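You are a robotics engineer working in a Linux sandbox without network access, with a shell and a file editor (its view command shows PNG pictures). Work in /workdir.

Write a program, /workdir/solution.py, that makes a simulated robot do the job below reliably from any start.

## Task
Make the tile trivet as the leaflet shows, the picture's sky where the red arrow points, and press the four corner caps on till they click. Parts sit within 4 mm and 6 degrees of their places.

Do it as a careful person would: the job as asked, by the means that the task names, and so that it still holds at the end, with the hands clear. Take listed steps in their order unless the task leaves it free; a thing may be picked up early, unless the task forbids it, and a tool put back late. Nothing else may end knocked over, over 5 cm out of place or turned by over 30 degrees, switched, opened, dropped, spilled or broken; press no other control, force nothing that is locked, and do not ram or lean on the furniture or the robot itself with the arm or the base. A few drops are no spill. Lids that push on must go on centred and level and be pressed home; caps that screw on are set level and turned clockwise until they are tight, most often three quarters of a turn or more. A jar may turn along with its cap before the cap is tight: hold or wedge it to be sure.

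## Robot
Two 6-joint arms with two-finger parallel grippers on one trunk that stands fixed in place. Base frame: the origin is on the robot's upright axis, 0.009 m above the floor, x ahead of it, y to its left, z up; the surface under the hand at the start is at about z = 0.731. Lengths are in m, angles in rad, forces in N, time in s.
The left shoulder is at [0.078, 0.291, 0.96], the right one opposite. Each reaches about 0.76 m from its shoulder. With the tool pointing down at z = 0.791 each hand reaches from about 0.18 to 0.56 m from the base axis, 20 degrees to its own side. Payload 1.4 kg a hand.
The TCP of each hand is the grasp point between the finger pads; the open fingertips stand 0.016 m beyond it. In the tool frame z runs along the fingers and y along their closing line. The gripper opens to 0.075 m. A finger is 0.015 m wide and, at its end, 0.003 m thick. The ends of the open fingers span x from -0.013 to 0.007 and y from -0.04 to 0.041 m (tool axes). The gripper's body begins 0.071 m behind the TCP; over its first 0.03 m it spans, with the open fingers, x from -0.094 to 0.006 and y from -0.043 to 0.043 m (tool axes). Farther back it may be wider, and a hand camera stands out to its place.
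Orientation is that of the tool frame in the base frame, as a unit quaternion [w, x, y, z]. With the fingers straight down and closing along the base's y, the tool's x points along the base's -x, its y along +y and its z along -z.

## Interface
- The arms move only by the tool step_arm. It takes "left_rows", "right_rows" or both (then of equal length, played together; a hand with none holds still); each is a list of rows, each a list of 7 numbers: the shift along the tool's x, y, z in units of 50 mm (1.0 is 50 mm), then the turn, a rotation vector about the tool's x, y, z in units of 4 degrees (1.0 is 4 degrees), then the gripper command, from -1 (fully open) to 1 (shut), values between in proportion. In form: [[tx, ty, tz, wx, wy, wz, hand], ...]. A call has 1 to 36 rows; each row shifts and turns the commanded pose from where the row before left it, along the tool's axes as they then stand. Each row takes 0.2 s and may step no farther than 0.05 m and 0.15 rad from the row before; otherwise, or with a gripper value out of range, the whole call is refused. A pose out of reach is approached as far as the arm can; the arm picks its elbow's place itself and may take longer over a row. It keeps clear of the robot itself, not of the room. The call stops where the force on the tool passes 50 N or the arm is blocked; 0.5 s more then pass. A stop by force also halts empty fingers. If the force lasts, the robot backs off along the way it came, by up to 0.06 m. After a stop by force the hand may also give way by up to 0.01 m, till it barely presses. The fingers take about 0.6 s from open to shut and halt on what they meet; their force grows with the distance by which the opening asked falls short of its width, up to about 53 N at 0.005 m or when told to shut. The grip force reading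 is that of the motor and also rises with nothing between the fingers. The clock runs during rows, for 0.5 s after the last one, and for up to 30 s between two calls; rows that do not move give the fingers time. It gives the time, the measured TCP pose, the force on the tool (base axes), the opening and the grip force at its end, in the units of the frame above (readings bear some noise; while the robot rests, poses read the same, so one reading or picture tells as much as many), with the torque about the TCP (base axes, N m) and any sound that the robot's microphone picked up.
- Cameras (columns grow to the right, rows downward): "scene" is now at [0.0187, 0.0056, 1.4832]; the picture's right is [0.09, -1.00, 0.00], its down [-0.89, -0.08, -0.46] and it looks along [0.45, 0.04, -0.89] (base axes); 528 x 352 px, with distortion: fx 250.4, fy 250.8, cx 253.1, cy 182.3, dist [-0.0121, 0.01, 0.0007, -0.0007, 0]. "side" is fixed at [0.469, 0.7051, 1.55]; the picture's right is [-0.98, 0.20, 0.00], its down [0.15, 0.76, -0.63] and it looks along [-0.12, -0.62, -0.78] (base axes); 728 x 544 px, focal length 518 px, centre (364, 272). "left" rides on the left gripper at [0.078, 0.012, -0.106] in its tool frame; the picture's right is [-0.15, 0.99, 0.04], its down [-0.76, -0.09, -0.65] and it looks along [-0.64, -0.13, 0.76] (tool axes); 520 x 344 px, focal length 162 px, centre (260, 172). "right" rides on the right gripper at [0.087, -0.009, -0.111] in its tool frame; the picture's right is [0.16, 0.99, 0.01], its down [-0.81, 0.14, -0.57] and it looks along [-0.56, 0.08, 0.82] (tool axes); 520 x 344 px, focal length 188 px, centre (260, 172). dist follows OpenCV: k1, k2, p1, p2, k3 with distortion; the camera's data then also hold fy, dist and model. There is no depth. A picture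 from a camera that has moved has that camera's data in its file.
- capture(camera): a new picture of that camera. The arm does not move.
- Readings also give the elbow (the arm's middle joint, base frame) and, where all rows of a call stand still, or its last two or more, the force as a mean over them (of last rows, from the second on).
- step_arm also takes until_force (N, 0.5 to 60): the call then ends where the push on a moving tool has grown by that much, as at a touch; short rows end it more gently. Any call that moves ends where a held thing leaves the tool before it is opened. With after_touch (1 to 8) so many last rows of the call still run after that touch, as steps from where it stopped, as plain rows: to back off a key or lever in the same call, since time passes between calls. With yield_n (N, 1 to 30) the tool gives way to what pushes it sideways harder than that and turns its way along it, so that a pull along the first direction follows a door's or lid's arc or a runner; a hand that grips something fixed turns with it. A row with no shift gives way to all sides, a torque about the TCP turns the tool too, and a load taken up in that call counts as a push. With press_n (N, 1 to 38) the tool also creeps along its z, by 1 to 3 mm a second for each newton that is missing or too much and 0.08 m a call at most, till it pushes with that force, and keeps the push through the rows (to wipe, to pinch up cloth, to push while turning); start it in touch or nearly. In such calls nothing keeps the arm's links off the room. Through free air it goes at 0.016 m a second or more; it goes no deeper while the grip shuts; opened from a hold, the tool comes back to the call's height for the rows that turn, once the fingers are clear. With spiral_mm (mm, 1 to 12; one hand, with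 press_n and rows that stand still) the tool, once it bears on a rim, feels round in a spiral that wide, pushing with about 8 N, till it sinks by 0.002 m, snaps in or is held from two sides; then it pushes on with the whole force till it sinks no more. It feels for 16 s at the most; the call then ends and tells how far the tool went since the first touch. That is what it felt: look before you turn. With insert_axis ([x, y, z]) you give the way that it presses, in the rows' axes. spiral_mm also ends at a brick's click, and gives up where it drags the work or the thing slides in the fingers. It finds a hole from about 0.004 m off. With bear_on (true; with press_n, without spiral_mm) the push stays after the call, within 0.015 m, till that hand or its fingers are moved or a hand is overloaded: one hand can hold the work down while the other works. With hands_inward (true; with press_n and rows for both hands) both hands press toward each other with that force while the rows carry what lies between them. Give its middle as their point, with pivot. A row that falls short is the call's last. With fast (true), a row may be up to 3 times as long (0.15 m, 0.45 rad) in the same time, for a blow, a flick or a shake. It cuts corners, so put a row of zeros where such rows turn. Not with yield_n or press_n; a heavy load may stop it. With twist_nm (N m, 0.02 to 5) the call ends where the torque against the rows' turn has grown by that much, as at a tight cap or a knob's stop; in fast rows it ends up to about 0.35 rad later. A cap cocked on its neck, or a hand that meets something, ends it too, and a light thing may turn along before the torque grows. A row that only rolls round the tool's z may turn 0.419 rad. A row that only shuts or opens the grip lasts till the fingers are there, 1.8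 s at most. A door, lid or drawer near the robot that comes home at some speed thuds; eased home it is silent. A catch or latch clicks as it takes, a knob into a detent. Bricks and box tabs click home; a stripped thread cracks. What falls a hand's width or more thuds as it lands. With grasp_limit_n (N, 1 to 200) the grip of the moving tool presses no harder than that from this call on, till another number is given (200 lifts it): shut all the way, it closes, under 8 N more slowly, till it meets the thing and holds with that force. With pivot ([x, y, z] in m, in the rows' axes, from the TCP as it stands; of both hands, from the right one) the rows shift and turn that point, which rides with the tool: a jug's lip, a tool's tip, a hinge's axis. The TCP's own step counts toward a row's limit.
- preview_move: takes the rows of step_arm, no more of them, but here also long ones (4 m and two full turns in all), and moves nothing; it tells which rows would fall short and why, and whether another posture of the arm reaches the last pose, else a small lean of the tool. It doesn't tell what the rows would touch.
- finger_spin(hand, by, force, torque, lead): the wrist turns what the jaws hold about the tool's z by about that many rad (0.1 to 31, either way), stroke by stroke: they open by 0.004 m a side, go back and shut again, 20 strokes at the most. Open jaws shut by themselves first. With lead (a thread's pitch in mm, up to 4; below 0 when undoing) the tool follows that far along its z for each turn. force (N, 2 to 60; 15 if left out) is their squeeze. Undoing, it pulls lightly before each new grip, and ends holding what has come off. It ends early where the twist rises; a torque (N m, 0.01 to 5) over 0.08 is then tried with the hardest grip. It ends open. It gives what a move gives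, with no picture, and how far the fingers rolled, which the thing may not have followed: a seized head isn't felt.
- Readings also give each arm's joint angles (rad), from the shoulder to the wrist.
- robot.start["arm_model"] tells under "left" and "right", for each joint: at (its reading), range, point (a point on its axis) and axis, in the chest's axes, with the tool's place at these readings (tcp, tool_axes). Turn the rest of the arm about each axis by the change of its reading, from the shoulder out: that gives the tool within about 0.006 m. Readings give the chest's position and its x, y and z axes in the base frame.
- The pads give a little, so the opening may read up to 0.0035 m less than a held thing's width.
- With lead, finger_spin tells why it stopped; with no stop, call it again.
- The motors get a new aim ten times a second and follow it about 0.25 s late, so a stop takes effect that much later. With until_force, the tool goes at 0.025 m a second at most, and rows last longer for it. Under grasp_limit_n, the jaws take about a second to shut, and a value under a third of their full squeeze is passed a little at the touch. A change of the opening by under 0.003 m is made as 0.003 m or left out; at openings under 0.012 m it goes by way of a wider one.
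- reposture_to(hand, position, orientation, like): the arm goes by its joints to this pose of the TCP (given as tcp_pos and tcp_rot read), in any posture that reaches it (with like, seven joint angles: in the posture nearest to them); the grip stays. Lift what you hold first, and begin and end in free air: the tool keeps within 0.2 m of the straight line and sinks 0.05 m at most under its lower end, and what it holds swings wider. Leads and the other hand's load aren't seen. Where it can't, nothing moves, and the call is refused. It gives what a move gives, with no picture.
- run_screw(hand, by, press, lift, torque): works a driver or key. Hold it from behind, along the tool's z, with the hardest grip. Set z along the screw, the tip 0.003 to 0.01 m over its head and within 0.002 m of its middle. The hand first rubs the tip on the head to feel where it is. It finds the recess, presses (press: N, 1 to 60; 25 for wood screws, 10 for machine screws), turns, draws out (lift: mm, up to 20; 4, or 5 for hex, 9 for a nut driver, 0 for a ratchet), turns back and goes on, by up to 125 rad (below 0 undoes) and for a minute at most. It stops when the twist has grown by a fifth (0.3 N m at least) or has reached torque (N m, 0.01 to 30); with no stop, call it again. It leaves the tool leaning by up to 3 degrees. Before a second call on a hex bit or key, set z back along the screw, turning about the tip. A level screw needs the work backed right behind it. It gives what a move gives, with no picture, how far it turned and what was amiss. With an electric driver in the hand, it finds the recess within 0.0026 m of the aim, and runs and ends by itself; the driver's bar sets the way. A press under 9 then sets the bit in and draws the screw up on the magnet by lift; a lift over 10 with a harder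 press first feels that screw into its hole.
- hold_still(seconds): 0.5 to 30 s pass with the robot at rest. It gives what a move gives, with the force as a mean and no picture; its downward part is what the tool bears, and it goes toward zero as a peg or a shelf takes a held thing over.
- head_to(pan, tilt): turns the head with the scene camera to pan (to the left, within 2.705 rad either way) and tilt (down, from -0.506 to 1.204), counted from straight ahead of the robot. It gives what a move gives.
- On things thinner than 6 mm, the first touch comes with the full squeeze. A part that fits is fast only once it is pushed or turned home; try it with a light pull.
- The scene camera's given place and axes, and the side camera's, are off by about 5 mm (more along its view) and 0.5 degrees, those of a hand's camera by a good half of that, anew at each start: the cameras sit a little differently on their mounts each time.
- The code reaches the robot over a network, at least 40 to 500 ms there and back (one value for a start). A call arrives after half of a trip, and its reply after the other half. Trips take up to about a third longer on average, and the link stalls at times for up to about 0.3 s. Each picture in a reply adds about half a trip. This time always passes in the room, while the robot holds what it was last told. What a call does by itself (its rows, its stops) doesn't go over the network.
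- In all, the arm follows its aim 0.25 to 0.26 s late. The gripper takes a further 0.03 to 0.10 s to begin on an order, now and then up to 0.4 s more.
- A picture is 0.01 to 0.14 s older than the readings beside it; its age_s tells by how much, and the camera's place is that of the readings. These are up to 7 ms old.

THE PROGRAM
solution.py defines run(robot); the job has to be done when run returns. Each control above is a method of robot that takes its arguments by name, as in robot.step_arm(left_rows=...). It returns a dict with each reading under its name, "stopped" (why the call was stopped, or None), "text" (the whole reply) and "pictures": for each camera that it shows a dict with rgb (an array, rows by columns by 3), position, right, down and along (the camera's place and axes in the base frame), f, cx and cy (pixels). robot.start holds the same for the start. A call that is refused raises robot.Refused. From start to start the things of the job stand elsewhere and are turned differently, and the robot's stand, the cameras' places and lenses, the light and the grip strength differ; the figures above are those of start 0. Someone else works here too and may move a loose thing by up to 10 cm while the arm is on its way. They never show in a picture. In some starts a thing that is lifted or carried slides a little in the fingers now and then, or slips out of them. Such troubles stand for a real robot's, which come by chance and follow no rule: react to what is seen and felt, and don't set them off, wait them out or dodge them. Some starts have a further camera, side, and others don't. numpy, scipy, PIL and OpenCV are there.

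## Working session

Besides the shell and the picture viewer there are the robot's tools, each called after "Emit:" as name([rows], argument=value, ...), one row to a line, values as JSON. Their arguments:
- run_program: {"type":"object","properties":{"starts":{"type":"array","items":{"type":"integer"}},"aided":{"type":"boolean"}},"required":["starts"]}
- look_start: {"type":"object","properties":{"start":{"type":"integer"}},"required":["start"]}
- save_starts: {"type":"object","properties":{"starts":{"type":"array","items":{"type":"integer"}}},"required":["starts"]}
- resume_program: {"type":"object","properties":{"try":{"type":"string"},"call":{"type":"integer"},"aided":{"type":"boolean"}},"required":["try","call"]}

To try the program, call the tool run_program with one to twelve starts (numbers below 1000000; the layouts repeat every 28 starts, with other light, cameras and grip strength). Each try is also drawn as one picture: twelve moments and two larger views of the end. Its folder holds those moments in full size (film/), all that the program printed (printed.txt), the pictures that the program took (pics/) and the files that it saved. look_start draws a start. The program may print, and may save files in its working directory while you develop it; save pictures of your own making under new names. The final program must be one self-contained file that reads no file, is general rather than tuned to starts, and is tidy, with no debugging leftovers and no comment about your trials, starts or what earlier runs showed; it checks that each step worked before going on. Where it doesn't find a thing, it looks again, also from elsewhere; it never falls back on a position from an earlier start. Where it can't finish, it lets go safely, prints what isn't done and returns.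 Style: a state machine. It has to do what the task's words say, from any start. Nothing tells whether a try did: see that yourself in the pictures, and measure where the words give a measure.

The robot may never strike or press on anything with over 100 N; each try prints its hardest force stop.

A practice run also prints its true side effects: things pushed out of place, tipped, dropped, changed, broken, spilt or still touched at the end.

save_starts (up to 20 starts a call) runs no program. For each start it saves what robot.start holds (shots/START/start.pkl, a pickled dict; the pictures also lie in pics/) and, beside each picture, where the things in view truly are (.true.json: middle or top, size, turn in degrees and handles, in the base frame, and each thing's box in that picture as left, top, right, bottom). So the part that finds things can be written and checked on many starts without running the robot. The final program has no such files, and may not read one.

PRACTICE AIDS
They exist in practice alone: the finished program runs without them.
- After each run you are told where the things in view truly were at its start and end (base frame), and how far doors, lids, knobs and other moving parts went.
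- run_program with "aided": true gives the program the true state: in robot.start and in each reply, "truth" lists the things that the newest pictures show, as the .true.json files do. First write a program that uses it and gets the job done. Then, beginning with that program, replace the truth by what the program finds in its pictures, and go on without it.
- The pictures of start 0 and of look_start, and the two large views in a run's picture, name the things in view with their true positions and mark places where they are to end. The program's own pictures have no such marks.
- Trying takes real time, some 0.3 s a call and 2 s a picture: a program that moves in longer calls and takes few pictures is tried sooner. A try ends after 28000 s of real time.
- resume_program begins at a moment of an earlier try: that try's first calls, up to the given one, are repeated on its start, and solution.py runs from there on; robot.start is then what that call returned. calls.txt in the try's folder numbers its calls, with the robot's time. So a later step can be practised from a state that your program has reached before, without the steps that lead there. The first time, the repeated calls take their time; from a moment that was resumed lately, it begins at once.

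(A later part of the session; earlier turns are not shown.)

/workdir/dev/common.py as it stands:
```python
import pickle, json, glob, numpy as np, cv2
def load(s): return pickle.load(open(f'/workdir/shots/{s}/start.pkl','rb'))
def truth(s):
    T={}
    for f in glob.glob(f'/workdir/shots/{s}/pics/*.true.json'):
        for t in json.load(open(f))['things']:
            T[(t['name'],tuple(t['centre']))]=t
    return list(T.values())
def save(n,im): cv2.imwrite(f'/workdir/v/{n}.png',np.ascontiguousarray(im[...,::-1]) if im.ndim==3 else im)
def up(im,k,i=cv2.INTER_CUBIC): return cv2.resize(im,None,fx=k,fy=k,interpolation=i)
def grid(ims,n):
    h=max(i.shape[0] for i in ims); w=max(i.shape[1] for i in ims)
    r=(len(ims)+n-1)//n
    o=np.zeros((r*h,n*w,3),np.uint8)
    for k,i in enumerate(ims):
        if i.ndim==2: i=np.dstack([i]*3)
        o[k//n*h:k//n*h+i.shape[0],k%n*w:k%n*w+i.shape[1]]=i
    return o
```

```bash
cd /workdir; ./lg 037_start1075 135 172 | grep -v 'search\|offset' | cut -c1-140; echo; ./lg 037_start1067 118 146 | grep -v 'search\|offset\|fit ' | cut -c1-140
```

```text
135 grip 28.3 28.3 [-0.5 0 -0.3]
136 go [0 0 25] left [0.6 0 3.6] [0 -0.1 0.1]
136 STATE survey short rail t=224 real=401
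136 travel right [200 -560 976] [-1.1 0.3 1.5 1.4 0 -0.1]
138 go [0.2 -0.6 3.4] left [-0.3 0 -1.4] [0.1 0 -0.2]
139 fit board [1.5 -1.4 0 0 0 0] 0.86
139 STATE plan short rail t=228 real=410
139 STATE move_over short rail t=228 real=418
139 STATE move 5.43 right long rail [358 -322] 88 -> [340 -340] 105 tilt -0.0
139 pick
139 travel right [358 -322 793.5] [0.1 0.4 2.1 0.7 0 1.4]
141 go [0.7 0.7 -0.3] left [1.1 0.3 0.8] [0.2 -0.2 0.2]
142 fit rail [-0.5 -0.4 0.6 -0.1 0 0.2] 1.0
142 fit rail [0.1 -0.1 0.1 0 0 -0.2] 0.75
142 fit rail [-0.3 0 0.3 -0.1 0 0.2] 0.99
142 fit rail [-0.3 0 0.3 -0.1 0 0] 0.99
143 go [2.5 1.3 -24.3] left [-0.7 -0.2 -1.1] [-0.1 0.3 -0.1]
144 fit rail [-1.8 -0.4 0.7 -0.1 0.1 -0.3] 0.99
145 go [-0.9 -2 -1] left [-0.1 -0.6 0.8] [0 -0.1 -0.1]
146 fit rail [0.2 -0.4 0.8 -0.1 0 0] 1.0
147 go [-0.3 -0.4 -18.4] left [-0.9 -0.5 -1.6] [-0.2 -0.1 -0.1]
148 go [-0.9 -0.5 -1.6] left [0.8 0.2 1.1] [0.2 0.3 0.2]
149 grip 0.0 19.6 [-0.1 -0.5 -0.1]
150 go [0 0 20] left [-0.2 0.6 0.6] [-0.1 -0.1 0]
151 fit rail [0 -0.2 -0.1 -0.1 -0.1 0.1] 0.99
151 fit rail [0 -0.2 -0.1 -0.1 0 0.1] 1.0
151 put_down
151 travel right [340 -340.7 792.4] [0 0.3 2.3 0.6 0 1.8]
153 go [-0.5 -1.5 -0.5] left [-0.1 1.7 -1.7] [-0.3 -0.1 -0.1]
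154 go [-0.1 1.7 -42.7] left [2.4 -0.7 1] [0.5 0.1 0.3]
154 touch_down
155 nudge [0 0 -5] -> [0.9 0.3 -2] [0.2 0.1 -0.1] [-1 -0.7 5.1]
156 nudge [0 0 -2] -> [0.3 0 -0.1] [0 0 0] [-1.5 -1.5 9.2]
156 let_go
157 !! stopped in row 1 (right hand): the force on the tool passed its limit at 50 N (the readings are from after the stop); the commanded p
157 PRINT Setback: stopped in row 1 (right hand): the force on the tool passed its limit at 50 N (the readings are from after the stop); the
157 STATE recover short rail t=255 real=443
158 go [0 0 30] left [1.3 -0.1 1.3] [0 0 0]
158 put_down
158 travel right [359.8 -340.7 792.4] [0 0.4 2.1 0.7 0 1.5]
160 go [-1 -0.6 0.7] left [-0.9 0.9 -0.3] [0 -0.3 -0.4]
161 go [-0.9 0.9 -41.3] left [1.1 0.1 -8] [0 0 -0.2]
161 PRINT Setback: something lies under the long rail
161 STATE recover short rail t=260 real=446
162 go [0 0 30] left [0 -0.5 7.7] [0.3 0.1 0.4]
163 go [0 -0.5 7.7] left [-1.6 0 -1.4] [-0.8 0 -0.1]
163 put_down
163 travel right [359.8 -380.7 792.4] [-0.1 0.4 2.1 0.7 0 1.6]
165 go [2.8 0.9 1.2] left [-0.5 1.6 -0.1] [0 -0.1 -0.1]
166 go [-0.5 1.6 -41.1] left [-1.5 -0.8 -7.8] [-0.2 -0.4 -0.2]
166 PRINT Setback: something lies under the long rail
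166 STATE recover short rail t=266 real=450
167 go [0 0 30] left [1 -0.5 7] [0.2 0.1 0.3]
168 go [1 -0.5 7] left [-1.4 -0.9 0.1] [-0.3 0 0.3]
168 put_down
168 travel right [360.2 -419.3 792.4] [-0.5 0.5 1.9 0.8 0 -1.1]
170 go [2 0.1 -0.9] left [0.8 1.8 -0.4] [0 0.1 -0.3]
171 go [0.8 1.8 -41.4] left [-1.3 -0.5 1] [-0.1 -0.1 0.1]
171 touch_down
172 nudge [0 0 -5] -> [-0.2 0.1 -4.9] [0 0 0] [0.8 -0.6 0.4]

118 go [-1.1 -1.6 -1.5] left [0 -1.1 2.2] [-0.3 -0.2 0.3]
119 go [0 -1.1 2.2] left [1.2 0.4 0.8] [-0.2 -0.3 -0.3]
120 nudge [0 0 -24] -> [1.8 -1.5 -13.5] [-0.7 -0.2 0] [-1.6 1.6 4.8]
121 go [0 0 25] left [2.3 -1.1 12.7] [-0.2 -0.5 0]
122 go [2.3 -1.1 12.7] left [-1.3 1.1 -2.9] [0 0.6 -0.1]
122 GAP left -0.54
122 STATE survey short rail t=209 real=375
122 travel left [200 560 976] [1.1 0.3 1.6 1.3 0 0]
124 go [0.6 -0.6 0.2] left [0 -0.6 -1.4] [-0.4 0.2 0.3]
125 STATE plan short rail t=214 real=383
125 STATE move_over short rail t=214 real=398
125 STATE move 4.61 left tile 1 of row 2 [359.4 208.5] -153 -> [540 260] -120 tilt -0.0
125 pick
125 travel left [355.8 206.7 797] [-0.2 0.5 2 0.6 0 0.7]
127 go [3.4 1.8 0.5] left [-1.2 -1.5 0.7] [-0.1 0 0.4]
129 go [0.1 -2.9 -27.8] left [-2.4 0.5 -1.5] [-0.1 0.2 0.2]
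131 go [-2.6 0.4 -1.7] left [1.4 -0.4 1.1] [0.1 -0.1 -0.2]
133 go [0.5 -0.5 -13.4] left [-1 0.3 -0.9] [0 0 -0.1]
134 go [-1 0.3 -0.9] left [0.2 -0.1 0.5] [0 0.1 0]
135 grip 0.0 44.7 [-0.8 -0.2 -0.8]
136 go [0 0 20] left [0.2 0.1 1.1] [0 0 0]
137 put_down
137 travel left [537.6 253.8 795.7] [0 1.1 0.9 1.1 0 1.1]
139 go [0.8 -0.9 -0.1] left [-0.3 -0.8 2.1] [0 0 0.3]
140 go [-0.3 -0.8 -38.9] left [-2.5 -0.2 -8.9] [-0.5 0.3 -0.5]
140 PRINT Setback: something lies under the tile 1 of row 2
140 STATE recover short rail t=237 real=419
141 go [0 0 30] left [1.4 -0.1 8.3] [0.5 -0.2 0.1]
142 go [1.4 -0.1 8.3] left [-0.4 1.2 -1.8] [-0.2 0.1 0]
142 put_down
142 travel left [535.8 265.2 795.7] [-0.1 1.1 0.9 1.1 0 -0.9]
144 go [0.1 -0.5 0.5] left [1.7 -0.9 3.2] [-0.4 -0.1 0]
145 go [1.7 -0.9 -37.8] left [-1.9 0.8 -4.5] [0.1 0 -0.1]
145 touch_down
146 nudge [0 0 -6] -> [0.1 -0.1 -6.4] [0 0 0] [-4.9 -0.1 0.1]
```

```bash
cd /workdir && ls && wc -l src/*.py && cat build.py && cat exp/rec.py && cat dev/replay.py && ls exp dev | head -120
```

```text
build.py
cs
dev
exp
lg
pics
runs
sb
shots
sm
solution.py
src
start0
v
    25 src/00_head.py
   137 src/10_geometry.py
    57 src/20_picture.py
   160 src/22_shapes.py
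   227 src/30_vision.py
   220 src/40_arm.py
   296 src/50_table.py
   308 src/60_plan.py
   190 src/70_skills.py
   241 src/75_build.py
   274 src/80_job.py
     3 src/90_run.py
  2138 total
import glob,sys
parts=[open(f).read().strip('\n') for f in sorted(glob.glob('/workdir/src/*.py'))]
for n in sys.argv[1:]:
    parts.append("RESUME=('%s',%s)"%tuple(n.split(':')) if ':' in n else open(f'/workdir/exp/{n}.py').read())
open('/workdir/solution.py','w').write('\n\n\n'.join(parts)+'\n')
compile(open('/workdir/solution.py').read(),'solution.py','exec')
# ---- development wrapper: trace, record, checkpoints
import pickle as _pk, os as _os, time as _tm, sys as _sys
np.set_printoptions(precision=1,suppress=True,linewidth=250)
_U=np.repeat([MM,DEG],3)
class _Rec:
    def __init__(s,robot,n=0):
        s.r=robot; s.start=robot.start; s.Refused=robot.Refused; s.n=n; s.t=0; s.last={}
        s.f=open('rec.pkl','wb'); s.keep('start',{},robot.start)
    def keep(s,name,k,r):
        q={a:b for a,b in r.items() if a not in('pictures',)}
        q['pictures']={c:{a:b for a,b in p.items() if a!='rgb'} for c,p in (r.get('pictures') or {}).items()}
        if name=='capture':
            for c,p in r['pictures'].items(): q['pictures'][c]['png']=cv2.imencode('.png',np.asarray(p['rgb']))[1]
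        _pk.dump((s.n,name,k,q),s.f); s.f.flush()
    def __getattr__(s,name):
        def f(**k):
            s.n+=1; r=getattr(s.r,name)(**k); s.t=r.get('time_s',s.t); s.keep(name,k,r)
            if name!='capture': s.last=r
            ex=[l for l in r.get('text','').split('\n') if any(w in l for w in('sound','click','thud','heard'))]
            if r.get('stopped') or ex: LOG('  !!',r.get('stopped'),ex)
            return r
        return f
_G={'log':None,'rob':None,'depth':0,'draw':None}
def LOG(*a):
    print(_G['rob'].n,' '*_G['depth'],*[round(float(x),2) if isinstance(x,(float,np.floating)) else x for x in a],file=_G['log'],flush=True)
def _wrap(cls,name,pre=None,post=None):
    if not hasattr(cls,name): return
    f=getattr(cls,name)
    def g(s,*a,**k):
        if pre: pre(s,*a,**k)
        _G['depth']+=1
        try: r=f(s,*a,**k)
        finally: _G['depth']-=1
        if post: post(r,s,*a,**k)
        return r
    g.__name__=name; setattr(cls,name,g)
def _fitlog(r,v,sh,g,*a,**k):
    LOG('fit',sh.kind,between(g,r[0])/_U,r[1])
    e=sh.edges_from(origin(inverse(r[0])@v.pose)); P=carried(r[0],e[:,:3])
    with open('fits.pkl','ab') as f: _pk.dump((_G['rob'].n,sh.kind,v.pixels(P).astype(np.float32),v.shows(P),v.pose,g,r[0],sh.unit,sh.size),f)
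_wrap(View,'fit',post=_fitlog)
_wrap(View,'search',post=lambda r,v,sh,g,*a:v.pose[2,3]<1.3 and a[-1]!=3*MM and LOG('search',sh.kind,(between(g,r[0])/_U)[[0,1,5]],r[1]))
def _looklog(v,a):
    with open('looks.pkl','ab') as f: _pk.dump((_G['rob'].n,a.side,v.pose,a.pose,a.width),f)
_wrap(Arm,'look',post=_looklog)
def _n0(s,*a,**k): s._p=s.pose
_wrap(Arm,'nudge',_n0,lambda r,s,v,*a,**k:LOG('nudge',v/MM,k or '','->',(origin(s.pose)-origin(s._p))/MM,between(s._p,s.pose)[3:]/DEG,np.array(r[s.side+'_contact_force'])))
_wrap(Arm,'go',_n0,lambda r,s,g,*a,**k:LOG('go',(origin(g)-origin(s._p))/MM,'left',(origin(g)-origin(s.pose))/MM,between(s.pose,g)[3:]/DEG))
_wrap(Arm,'grip',_n0,lambda r,s,o,**k:LOG('grip',o/MM,s.width/MM,(origin(s.pose)-origin(s._p))/MM))
_wrap(Handler,'travel',lambda s,a,g,*r,**k:LOG('travel',a.side,origin(g)/MM,a.joints_for(g)))
for _n in 'pick put_down let_go touch_down align fit_rail lay_tile push_tile press_cap fingers_to tow drag thread peck true_up view_board'.split():
    _wrap(Job,_n,lambda s,*a,_n=_n,**k:LOG(_n))
_wrap(Job,'offset',post=lambda r,*a:LOG('offset',r.ravel()/MM))
_wrap(Job,'misplacement',post=lambda r,s,v,b,p,sl:LOG('MISPL',p.name,r[0]/[MM,MM,DEG],r[1]))
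_wrap(Arm,'press',_n0,lambda r,s,f:LOG('press',f,(origin(s.pose)-origin(s._p))/MM,between(s._p,s.pose)[3:]/DEG,np.array(_G['rob'].last[s.side+'_contact_force']),s.width/MM,s.clicked))
_wrap(Job,'probe',post=lambda r,s,a:LOG('GAP',s.arm.side,r/MM))
_wrap(Job,'cap_top',post=lambda r,s,p:LOG('TOP',r,origin(p.pose)/MM))
def _cov(r,v,b):
    f=r.reshape(4,-1).max(0); LOG('COVER up %.2f inv %.2f side %.2f %d'%(f[0],f[1],f[2:].max(),15*f[2:].argmax()))
    with open('cover.pkl','ab') as fl: _pk.dump((_G['rob'].n,v.pose,b.mean((0,1))),fl)
_wrap(View,'coverage',post=_cov)
_wrap(Arm,'stir',_n0,lambda r,s,f:LOG('stir',f/MM,(origin(s.pose)-origin(s._p))/MM))
def _d0(T,*a): T._m=T.missing()
def _d1(r,T,v,least):
    m=T._m; del T._m
    if m: LOG('FOUND',len(v),least,'; '.join(p.name.replace('tile ','t').replace(' of row ','r')+(' none' if p.pose is None else ' %d,%d,%d %d %.2f'%(*(origin(p.pose)-UP*T.height)/MM,heading(p.pose)/DEG,p.score)) for p in m))
_wrap(Table,'discover',_d0,_d1)
_cal=calibrate
def calibrate(si,b):
    r=_cal(si,b); LOG('CAL',origin(r[0])/MM,r[1],[len(v) for v in si.values()])
    for a in si: LOG('CAL',a.side,a.errors/ERROR_SPREAD)
    return r
def _state(name):
    def pre(s):
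        LOG('STATE',name,s.steps[0][0] if s.steps else '','t=%d real=%d'%(_G['rob'].t,_tm.time()-_G['t0']))
        if name in('build','move_over','draw_in','move_board'): c=s.move; LOG('STATE  move',c.cost,c.arm.side,c.part.name,origin(c.part.pose)[:2]/MM,round(heading(c.part.pose)/DEG),'->',origin(c.goal)[:2]/MM,round(heading(c.goal)/DEG),'tilt',np.arcsin(c.grasp[2,0])/DEG)
        if name=='plan':
            _os.makedirs('ck',exist_ok=True)
            with open('ck/%d.pkl'%_G['rob'].n,'wb') as f: _P(f).dump({k:v for k,v in s.__dict__.items() if k not in('move',)})
    return pre
class _P(_pk.Pickler):
    def persistent_id(s,o):
        if o is _G['rob']: return 'robot'
        if isinstance(o,type) and globals().get(o.__name__) is o: return o.__name__
class _L(_pk.Unpickler):
    def persistent_load(s,i): return _G['rob'] if i=='robot' else globals()[i]
for _n in 'measure_up survey plan move_over build recover inspect move_board draw_in right_cap feel_board look_around finish give_up'.split(): _wrap(Job,_n,_state(_n))
_print=print
def print(*a,**k):
    if 'file' not in k and _G['log']: LOG('PRINT',*a)
    _print(*a,**k)
RESUME=None
def run(robot):
    _G['log']=open('log.txt','w'); _G['t0']=_tm.time(); _G['rob']=rob=_Rec(robot,RESUME[1] if RESUME else 0)
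    job=Job(rob); _G['job']=job
    if RESUME:
        job.__dict__.update(_L(open('/workdir/runs/%s/ck/%d.pkl'%RESUME,'rb')).load())
        T=job.table; N=Table(T.arms,T.unit/MM,T.board.pose); T.board.shape=N.board.shape
        for p,q in zip(T.parts,N.parts):
            p.shape=q.shape
            for k,v in q.__dict__.items(): p.__dict__.setdefault(k,v)
            if p.slot is not None: T.board.shape=T.board.shape.joined(p.shape,p.slot)
        for k,v in N.__dict__.items(): T.__dict__.setdefault(k,v)
        if 'after_resume' in globals(): return after_resume(job)
    job.run(job.plan if RESUME else job.measure_up)
"""replay.py RUN [x0,y0,x1,y1,zoom,cols] calls...: recorded pictures with fit overlays ('-' before a call: no overlay)"""
import sys,pickle,os,glob,numpy as np,cv2
from common import save,up,grid
def stream(run,name):
    g=glob.glob(f'/workdir/runs/{run}/{name}') or glob.glob(f'/workdir/runs/{run}*/{name}'); out=[]
    if not g: return out
    f=open(g[0],'rb')
    while True:
        try: out.append(pickle.load(f))
        except Exception: return out
def records(run): return stream(run,'rec.pkl')
def pic(r):
    for c,p in r['pictures'].items():
        if 'png' in p: p=dict(p); p['rgb']=cv2.imdecode(p['png'],1); return c,p
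def dots(im,spots,crop,z,col=(0,255,0)):
    for u,v in (spots-crop[:2]+.5)*z-.5:
        if 0<=u<im.shape[1] and 0<=v<im.shape[0]: cv2.circle(im,(int(u*16),int(v*16)),16 if z>2.5 else 8,col,-1,cv2.LINE_AA,4)
def show(run,calls,crop=(0,0,528,352),z=1.4,n=2):
    R={r[0]:r for r in records(run)}; x0,y0,x1,y1=crop; F=stream(run,'fits.pkl'); ims=[]
    for c in calls:
        im=up(pic(R[abs(c)][3])[1]['rgb'][y0:y1,x0:x1],z)
        for f in F:
            if f[0]==c: dots(im,f[2][f[3]],np.array(crop),z,(0,200,255) if f[1]=='board' else (0,255,0))
        cv2.putText(im,str(abs(c)),(4,16),0,.6,(255,255,0),2); ims.append(im)
    save('a',grid(ims,n))
if __name__=='__main__':
    a=sys.argv[2:]; k={}
    if ',' in a[0]: v=eval(a.pop(0)); k=dict(crop=v[:4],z=v[4],n=v[5])
    show(sys.argv[1],[int(c) for c in a],**k)
dev:
b1.py
b2.py
b3.py
b4.py
c1.py
cal.py
cal10.py
cal2.py
cal21.pkl
cal3.py
cal4.py
cal5.py
cal6.py
cal7.pkl
cal7.py
cal8.py
cal9.py
caps.py
common.py
d7.pkl
end.py
fin.py
fine.py
fine2.py
gapstat.py
j1.py
j2.py
j3.py
j4.py
j5.py
j6.py
k1.pkl
k1.py
k2.py
k3.py
lib.py
m1.py
m2.py
m3.py
m4.py
m5.py
m6.py
p1.py
p2.py
p3.py
p4.py
p40.py
p41.py
p42.py
p43.py
pic.npy
picture2.txt
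replay.py
rv.py
s0.pkl
s10.pkl
s21.pkl
show.py
sub.py
t1.py
t10.py
t11.py
t12.py
t13.py
t14.py
t15.py
t16.py
t17.py
t18.py
t19.py
t2.py
t20.py
t21.py
t22.py
t23.py
t24.py
t25.py
t26.py
t27.py
t28.py
t29.py
t3.py
t30.py
t31.py
t32.py
t33.py
t34.py
t35.py
t36.py
t4.py
t5.py
t6.py
t7.py
t8.py
t9.py
tex.py
tex2.py
tr.py
w.py

exp:
base.py
e1.py
e10.py
e11.py
e12.py
e2.py
e3.py
e4.py
e5.py
e6.py
e7.py
e8.py
e9.py
over.py
rec.py
```

```bash
cd /workdir && cat src/00*.py src/10*.py src/20*.py src/22*.py
```

```text
"""Builds the tile trivet with a two-armed robot.

The scene camera finds the parts; the hand cameras measure them closely and, by looking at
the board, also tell how far the arms truly are from their readings. A state machine
(class Job) works through the leaflet's steps and checks each one before the next.

Poses are 4x4 matrices in the base frame; most helpers take whole stacks of them.
"""
import collections
import copy

import cv2
import numpy as np
from scipy import ndimage
from scipy.optimize import least_squares, linprog
from scipy.spatial.transform import Rotation

MM = 0.001
DEG = np.pi / 180
X, Y, Z = 0, 1, 2
UP = np.array([0.0, 0.0, 1.0])


class Setback(Exception):
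    """A step did not work out; the job lets go, looks again and retries."""
# ---------------------------------------------------------------- geometry

def shift(x=0.0, y=0.0, z=0.0):
    place = np.stack(np.broadcast_arrays(x, y, z), -1)
    pose = np.tile(np.eye(4), place.shape[:-1] + (1, 1))
    pose[..., :3, 3] = place
    return pose


def spin(axis, angle):
    pose = np.tile(np.eye(4), np.shape(angle) + (1, 1))
    i, j = (axis + 1) % 3, (axis + 2) % 3
    pose[..., i, i] = pose[..., j, j] = np.cos(angle)
    pose[..., j, i] = np.sin(angle)
    pose[..., i, j] = -np.sin(angle)
    return pose


def level(x, y, z, yaw):
    return shift(x, y, z) @ spin(Z, yaw)


def raised(pose, height):
    return shift(z=height) @ pose


def inverse(pose):
    return np.linalg.inv(pose)


def origin(pose):
    return pose[..., :3, 3]


def heading(pose):
    return np.arctan2(pose[..., 1, 0], pose[..., 0, 0])


def flat(pose, height):
    """The pose made level and brought to a height."""
    return level(pose[..., 0, 3], pose[..., 1, 3], height, heading(pose))


def length(vector):
    return np.linalg.norm(vector, axis=-1)


def carried(pose, points):
    """Points (n x 3) given in the pose's frame, in the frame that the pose is given in."""
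    return points @ np.swapaxes(pose[..., :3, :3], -1, -2) + pose[..., None, :3, 3]


def from_twist(twist):
    """The pose for a shift and a rotation vector."""
    pose = shift(*twist[:3])
    pose[:3, :3] = Rotation.from_rotvec(twist[3:]).as_matrix()
    return pose


def between(start, end):
    """The shift and rotation vector that lead from start to end, in the axes of start."""
    step = inverse(start) @ end
    return np.concatenate([origin(step), Rotation.from_matrix(step[..., :3, :3]).as_rotvec()], -1)


def straight(start, end):
    """Poses along the straight line from start to end."""
    whole = between(start, end)
    return np.array([start @ from_twist(share * whole) for share in np.linspace(0.1, 1, 10)])


def combinations(*choices):
    """One flat array for each list of choices; together they run through all combinations."""
    return [grid.ravel() for grid in np.meshgrid(*choices, indexing="ij")]


# ---------------------------------------------------------------- kinematics

SHOULDERS = {"left": np.array([0.06, 0.3, 0.96]), "right": np.array([0.06, -0.3, 0.96])}
CRANK, UPPER_ARM, FOREARM, WRIST_LINK, ELBOW_BEND = 0.02, 0.264, 0.2522, 0.074, 0.2402
WRIST = shift(-0.044, 0, -0.1663)
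DOWN = spin(Y, np.pi)
JOINTS_LOW = np.array([-2.5, -1.5, 0.42, -1.5, -1.5, -2.02])
JOINTS_HIGH = np.array([2.5, 2.0, 3.0, 1.5, 1.5, 2.02])
BACKLASH = 0.12 * DEG
# Likely size of an arm's errors: joint offsets, sag, the camera's mount and the arm's own mount.
OFFSETS, SAG, CAMERA_MOUNT, ARM_MOUNT = slice(0, 6), slice(6, 10), slice(10, 16), slice(16, 22)
ERROR_SPREAD = np.repeat([0.02, 0.05, 0.03, 0.1, 0.003, 0.005, 0.005, 0.02, 0.001],
                         [3, 3, 2, 2, 3, 3, 3, 2, 1])


def forward(side, joints):
    """The tool's pose at these joint angles."""
    q = np.moveaxis(joints, -1, 0)
    return (shift(*SHOULDERS[side]) @ spin(Z, q[0]) @ shift(CRANK)
            @ spin(Y, q[1]) @ shift(z=UPPER_ARM)
            @ spin(Y, q[2] - ELBOW_BEND) @ shift(z=FOREARM)
            @ spin(Y, q[3] + ELBOW_BEND) @ shift(z=WRIST_LINK)
            @ DOWN @ spin(X, q[4]) @ spin(Z, q[5]) @ DOWN @ inverse(WRIST))


def backward(side, pose, straightest=ELBOW_BEND):
    """The joint angles for a tool pose; out of reach, the tool falls short at the same height."""
    x, y, z = np.moveaxis(origin(pose @ WRIST) - SHOULDERS[side], -1, 0)
    swing = np.arctan2(y, x)
    hand = spin(Z, -swing) @ pose @ DOWN
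    pitch = np.arctan2(hand[..., 0, 2], hand[..., 2, 2])
    out = np.hypot(x, y) - CRANK + WRIST_LINK * np.sin(pitch)
    up = z + WRIST_LINK * np.cos(pitch)
    cosine = (out ** 2 + up ** 2 - UPPER_ARM ** 2 - FOREARM ** 2) / (2 * UPPER_ARM * FOREARM)
    excess = np.maximum(cosine - np.cos(straightest - ELBOW_BEND), 0)
    out = np.sqrt(np.maximum(out ** 2 - 2 * UPPER_ARM * FOREARM * excess, 0))
    elbow = np.arccos(np.clip(cosine - excess, -1, 1))
    lift = np.arctan2(out, up) - np.arctan2(FOREARM * np.sin(elbow),
                                            UPPER_ARM + FOREARM * np.cos(elbow))
    return np.stack([swing, lift, elbow + ELBOW_BEND, pitch + np.pi - lift - elbow - ELBOW_BEND,
                     -np.arcsin(hand[..., 1, 2]),
                     np.arctan2(hand[..., 1, 0], hand[..., 1, 1])], -1)


def joint_errors(joints, errors):
    """True minus read joint angles: a fixed offset each, and sag under the arm's weight."""
    q = np.moveaxis(joints, -1, 0)
    wrist = 0.12 * np.sin(q[1] + q[2] + q[3]) * np.cos(q[4])
    elbow = wrist + 0.5 * np.sin(q[1] + q[2] - ELBOW_BEND)
    shoulder = elbow + 0.9 * np.sin(q[1])
    sag = np.zeros_like(joints)
    sag[..., 1:5] = np.stack([shoulder, elbow, wrist, 0.12 * np.sin(q[4])], -1) * errors[SAG]
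    return errors[OFFSETS] + sag


def arm_mount(side, errors):
    return shift(*SHOULDERS[side]) @ from_twist(errors[ARM_MOUNT]) @ shift(*-SHOULDERS[side])


def true_pose(side, joints, errors):
    return arm_mount(side, errors) @ forward(side, joints + joint_errors(joints, errors))
# ---------------------------------------------------------------- the kit

# The trivet's picture, sky up: 4 x 3 tiles of 16 x 16 letters.
PICTURE = """
---y--y--y------------------------------------------------------
---y-yyyy-----------------------rRryM--------------------:------
y--yYYYYY--yy-----------------RPrRRPrR=----------------:WWW.----
-yyYYYYYYYy:--------==------MRrWRRRrWrRM--------------:.WWWW.:--
--yYYYYYYYy-----------------RRWWRRRRWWRR-------------:WWWWWWW.::
yyYYYYYYYYPyyy::::--::-----RRrWWRRRRWWrRR-------::-:-:WWWWWWWW::
--YYYYYYYYy::::::::::::::::RRWWPRRRRWWrRR-------:::::::......:::
--yYYYYYYYy--:::::::::::::yRRWWPRRRRPWPRR-------::::::::::::::::
-yyYYYYYYPyy::::::::::::::rRRWWPRRRRPWPRR---::::::::::::::::::::
y--yYYYYP:::y:::WW.:::::::rRRWWPRRRRPWPRR--:::::::::::::::::::::
:--y--y:yy:::::WWWWW:::::::RRWWPRRRRWWrRR::::::::::-:--:::::::::
:-yy--y::y:::.WWWWWWW.:::::rRrWWRRRRWWRRr:::::::::::-:::::::::::
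::y:::y::::::WWWWWWWW.::::::RRWWRRRrWPRR::::::::::::::::::::::::
::::::y::::::.WWWWWWW.::::::rRPWRRRrWrRy:::::::::::::::::----:::
:::::::::::::::..........:::.RrWRRRrWRR:::::::::::::::::::::.:::
::::::::::::::::.............rRWrRRPPR::::::::::................
...............................RPRRWRr::::::::::................
........WW.....................rWRRPR:::::::::::................
.......WWWW....................:.rrry::::::::::.................
......WWWWWW.......................::::................RR.......
......M.W.MM:......................:...........:......RRRR......
....-MMM:MMMM:.......:M:........BBBg..........:G.....RRRRRR.....
...:MMMMMMMMMM:.....:MMM:.......BBBg..........gF...rRRRRRRRRr...
..:MMMMMMMMMMMM:...-MMMMM:......BBBg..........GF..rRRRRRRRRRRr..
.:MMMMMMMMMMMMMM:.MMMMMMMM:...................GF.ygWWWWWWWWWWggg
:MMMMMMMMMMMMMMMMMMMMMMMMMMM................ygFFgggW..WWWW..Wggg
MMMMMMMMMMMMMMMMMMMMMMMMMMMMM............ygggGFFgggW==WPPW~=Wggg
MMMMMMMMMMMMMMMMMMMMMMMMMMMMMM.........ygggGgGFFGggW::WBBW::Wggg
MMMMMMMMMMMMMMMMMMMMMMMMMMMMMMM.....yggggggFggGFgggWWWWBBWWWWggg
MMMMMMMMMMMMMMMMMMMMMMMM:MMMMMMM..ygggggggGFGGGggggWWWWBBWWWWgGG
MMMMMMMMMMMMMMMMMMMMMMMM.MMMMMMMMggGGGGGGGFFFGGGGGGggggPPggggGGG
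=======================M..=====MGGGGGGGGGGFFFGGGGGGGGGyPPGGGGGGG
=================----=PgWW.----=GGGGGGGGGGFFFFGGGGGGGgyygGGGGGGG
=====================yYgWWW-=====GGGGGGGGGFFFGGGGGGGGgPygGggGGGG
=====================YYgWWWW=======~GGGGGGFFFGGGGGGGGyPyGgPPgGGG
====================yYYgWWWW:========~GGGFFFFFGGGGGGgPPyGgPPgGGG
=~===~~=~~==~~=~====YYYgWWWWW-========GGGFFFFFGGGGGGyPPgGGggGGGG
~B~~~~~~~~~~~~~~===PYYYgWWWWW.========~GGFFFFFFGGGGgyPPgGGGGGGGG
~B~F~~~~~~~~:RM~==yYYYYgWWWWWW-=======~GGGFFFFGGGGGyPPyGGGGGGGGG
~BFB~~~~~~~~.M~~==PYYYYgWWWWWW.=~=====~GGFFFFFGGGGyPPPgGGGgPgGGG
~~~BBF~~~~~~.-~~==MMMMM~========~~~~~~~GFFFFFFFGGyPPPyGGGGgYPGGG
~~~~BF~~-:.:.-~~=RRRRRRRRRRRRRM=~~~~~~~~FFFFFFFFyPPPygGGGGgggGGG
~~~~~~~.WWWWW.~~=MRRRRRRRRRRRR==~~~~~~~GGGGBGGGgPPPPgGGGGGGGGGGG
~~~~~~~.WWWWWW~~~~RRRRRRRRRRR~==~~~~~~GGGGGBGGgPPPPyGGgBBGGGGgGG
~~~~~~~~-...:~~~~~~MMMMMMMMMM~~~~~~~~GGGGGGFGgPPPPygGGBRBgGGBBBg
~~~~~~~~~~~~~~~~~~~~~~~~~~~~~~~~~~~GGGGGGGGGgPPPPPgGGGgBgGGGBRBg
~~~~~~~~~~~~~~~~~~~~~~~~~~~~~~~~~~GGGGGGGGGgPPPPPyGGGGGGGGGGgBgG
~~~~~~~~~~~~~~~~~~~~~~~~~~~~~~~~~GGGGGGGGGgPPPPPygGGGGGGGGGGGGGg
"""
PALETTE = {".": (165, 196, 208), ":": (118, 168, 198), "-": (82, 146, 186), "=": (50, 108, 148),
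           "~": (40, 80, 116), "W": (232, 230, 216), "Y": (222, 172, 25), "y": (160, 168, 115),
           "R": (196, 48, 40), "M": (92, 85, 124), "G": (70, 128, 46), "g": (100, 156, 63),
           "F": (38, 74, 40), "P": (208, 178, 112), "B": (92, 55, 35), "r": (212, 135, 118)}
TABLE, WHITE, BEIGE, RED = (125, 130, 122), (235, 232, 222), (224, 208, 178), (195, 55, 45)
WOOD, BRASS = (125, 78, 52), (165, 125, 55)
ARROW = np.array([[0, 54.8], [-31.3, 7.25], [-11.8, 7.25], [-11.8, -50.5],
                  [11.8, -50.5], [11.8, 7.25], [31.3, 7.25]])
CORNERS = np.array([[-1, 1], [1, 1], [1, -1], [-1, -1]])
PEGS = CORNERS * [107.0, 83.0]
FIELD, GRID, TILE_WIDTH = np.array([96.8, 72.8]), 48.4, 47.7
BOARD_HEIGHT, PEG_HEIGHT, RAIL_HEIGHT, TILE_HEIGHT = 14, 22, 14, 10
CAP_PROFILE = [(8, 0), (8, 8.5), (5.2, 11.5)]


def box(half_x, half_y, bottom, top, x=0, y=0):
    return [[x - half_x, y - half_y, bottom], [x + half_x, y + half_y, top]]


def grown(boxes, margin):
    return boxes + np.array([[-margin], [margin]])


def stroke(start, end, z=0, drawn=False):
    """Edge samples along a line: point, direction, and whether it is a thin drawn line."""
    run = np.subtract(end, start)
    span = length(run)
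    return [[*(start + run * at / span), z, *run / span, 0, drawn]
            for at in np.linspace(2, span - 2, int(span / 3) + 1)]


def outline(corners, z=0):
    return sum((stroke(a, b, z) for a, b in zip(corners, np.roll(corners, 1, 0))), [])


def circle(radius, z, x=0, count=24):
    return [[x + radius * np.cos(a), radius * np.sin(a), z, -np.sin(a), np.cos(a), 0, False]
            for a in np.arange(count) * 2 * np.pi / count]


def clear_of(edges, boxes):
    """The edge samples that do not lie against the side of one of the boxes."""
    near, points = boxes + MM * np.array([[-1.3, -1.3, 0.5], [1.3, 1.3, 0.5]]), edges[:, None, :3]
    return edges[~((points > near[:, 0]) & (points < near[:, 1])).all(2).any(1)]


class Shape:
    """A kind of part: its bulk as boxes, its edges, and its look from above.

    It is described in nominal millimetres and kept in metres, at the kit's scale.
    """

    def __init__(self, kind, scale, boxes, edges, face, rim=6):
        self.kind, self.unit = kind, scale * MM
        self.boxes = np.array(boxes) * self.unit
        self.edges = np.array(edges) * np.repeat([self.unit, 1], [3, 4])
        self.face = face * self.unit
        self.size = self.boxes[:, 1].max(0)
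        self.thinnest = self.size[2] if kind == "cap" else 2 * self.size[1]  # between the fingers
        self.underside = np.c_[tuple(combinations(np.linspace(-1, 1, 13), [-1, 0, 1], 0))] * self.size
        columns, rows = 2 * np.int32(np.round(self.size[:2] / self.unit) + rim)
        self.look = np.full((rows, columns, 3), TABLE, np.float32)
        self.middle = np.array([columns - 1, rows - 1]) / 2
        self.radius = length(self.middle) * self.unit

    def paint(self, corners, colour):
        inside = corners - 0.5 * np.sign(corners) + self.middle
        cv2.fillPoly(self.look, [np.int32(np.round(inside))], colour)

    def pattern(self, turn, cell, half):
        """The look, turned and resampled, as zero-mean tones, and the weight of each cell."""
        warp = cv2.getRotationMatrix2D(self.middle, -turn / DEG, self.unit / cell)
        warp[:, 2] += half - self.middle
        size = (2 * half + 1,) * 2
        soft = cv2.GaussianBlur(self.look, (0, 0), 0.75 * cell / self.unit)
        pattern = tones(cv2.warpAffine(soft, warp, size, borderMode=cv2.BORDER_REPLICATE))
        pattern[..., 1:] = cv2.GaussianBlur(pattern, (0, 0), 0.9)[..., 1:]  # cameras smear colour
        weight = cv2.warpAffine(np.ones(soft.shape[:2], np.float32), warp, size)
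        return pattern - np.tensordot(weight, pattern) / weight.sum(), weight

    def joined(self, other, slot):
        """This shape with another one built in, square to its axes; a seam is no edge."""
        whole, edges = copy.copy(self), other.edges
        if other.kind == "cap":
            slot, edges = shift(*origin(slot)), edges[:0]
        boxes = np.sort(carried(slot, other.boxes), 1)
        edges = np.c_[carried(slot, edges[:, :3]), edges[:, 3:6] @ slot[:3, :3].T, edges[:, 6:]]
        whole.boxes = np.r_[self.boxes, boxes]
        whole.edges = np.r_[clear_of(self.edges, boxes), clear_of(edges, self.boxes)]
        whole.face += 0.2 * (other.face - whole.face)
        warp = cv2.getRotationMatrix2D(other.middle, -heading(slot) / DEG, 1)
        warp[:, 2] += self.middle - other.middle + origin(slot)[:2] / self.unit
        look = cv2.warpAffine(other.look, warp, self.look.shape[1::-1], flags=cv2.INTER_NEAREST,
                              borderValue=TABLE)
        whole.look = np.where((look == TABLE).all(2, keepdims=True), self.look, look)
        return whole

    def excerpt(self, other, slot):
        """The other shape as it looks in its slot in this one, with its surroundings."""
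        piece = copy.copy(other)
        piece.look = cv2.getRectSubPix(self.look, other.look.shape[1::-1],
                                       self.middle + origin(slot)[:2] / self.unit)
        return piece

    def trimmed(self):
        """The shape as it looks on top of other things: for a tile, without the table round it."""
        piece = copy.copy(self)
        if self.kind == "tile":
            piece.look, piece.middle = self.look[6:-6, 6:-6], self.middle - 6
        return piece

    def edges_from(self, eye):
        """The edge samples that an eye at this point of the shape's frame sees."""
        points = self.edges[:, :3]
        if self.kind == "cap":
            shadow = (points - eye)[:, :2] / (eye - points)[:, 2:]
            return self.edges[cv2.convexHull(shadow.astype(np.float32), returnPoints=False)[:, 0]]
        return self.edges[~shaded(eye, points, grown(self.boxes, -0.2 * MM))]


def board_shape(scale):
    rim, field = CORNERS * [121, 97], CORNERS * [96.5, 72.4]
    lines = sum([stroke((x, -72), (x, 72), drawn=True) for x in (-GRID, 0, GRID)]
                + [stroke((-96, y), (96, y), drawn=True) for y in (-GRID / 2, GRID / 2)], [])
    lines = [s for s in lines if cv2.pointPolygonTest(np.float32(ARROW), s[:2], True) < -4]
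    boxes = [box(121, 97, -BOARD_HEIGHT, 0)] + [box(3, 3, 0, PEG_HEIGHT, *peg) for peg in PEGS]
    edges = outline(rim) + outline(rim, -BOARD_HEIGHT) + outline(field) + outline(ARROW) + lines
    shape = Shape("board", scale, boxes, edges, 0, rim=12)
    for corners, colour in (rim, WHITE), (field, BEIGE), (ARROW, RED):
        shape.paint(corners, colour)
    return shape


def rail_shape(scale, long):
    """A long rail has its half laps on top, a short one below."""
    hole, lap = (PEGS[1, 0], RAIL_HEIGHT) if long else (PEGS[1, 1], RAIL_HEIGHT / 2)
    whole, middle = CORNERS * [hole + 10, 9.8], CORNERS * [hole - 10.3, 9.8]
    edges = outline(whole if long else middle, RAIL_HEIGHT)
    for end in -1, 1:
        edges += circle(3.4, lap, end * hole) + stroke(*middle[:2] * end)
        if not long:
            corners = CORNERS * [10, 9.8] * end + [end * hole, 0]
            edges += sum((stroke(a, b, lap) for a, b in zip(corners, corners[1:])), [])
    boxes = [box(*middle[1], 0, RAIL_HEIGHT), box(*whole[1], lap - RAIL_HEIGHT / 2, lap)]
    shape = Shape("rail", scale, boxes, edges, RAIL_HEIGHT, rim=10)
    shape.paint(whole, WOOD)
    return shape


def tile_shape(scale, row, column):
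    shape = Shape("tile", scale, [box(23.9, 23.9, 0, TILE_HEIGHT)],
                  outline(CORNERS * 23.45, TILE_HEIGHT), TILE_HEIGHT)
    lines = PICTURE.split()[16 * row:16 * row + 16]
    face = [[PALETTE[letter] for letter in line[16 * column:16 * column + 16]] for line in lines]
    shape.look[6:-6, 6:-6] = np.kron(face[::-1], np.ones((3, 3, 1)))
    return shape


def cap_shape(scale):
    radius, height = np.max(CAP_PROFILE, 0)
    edges = sum((circle(*ring, count=48) for ring in CAP_PROFILE), [])
    shape = Shape("cap", scale, [box(radius, radius, 0, height)], edges, height / 2, rim=8)
    shape.paint(np.array(circle(radius + 0.5, 0))[:, :2], BRASS)
    return shape
```

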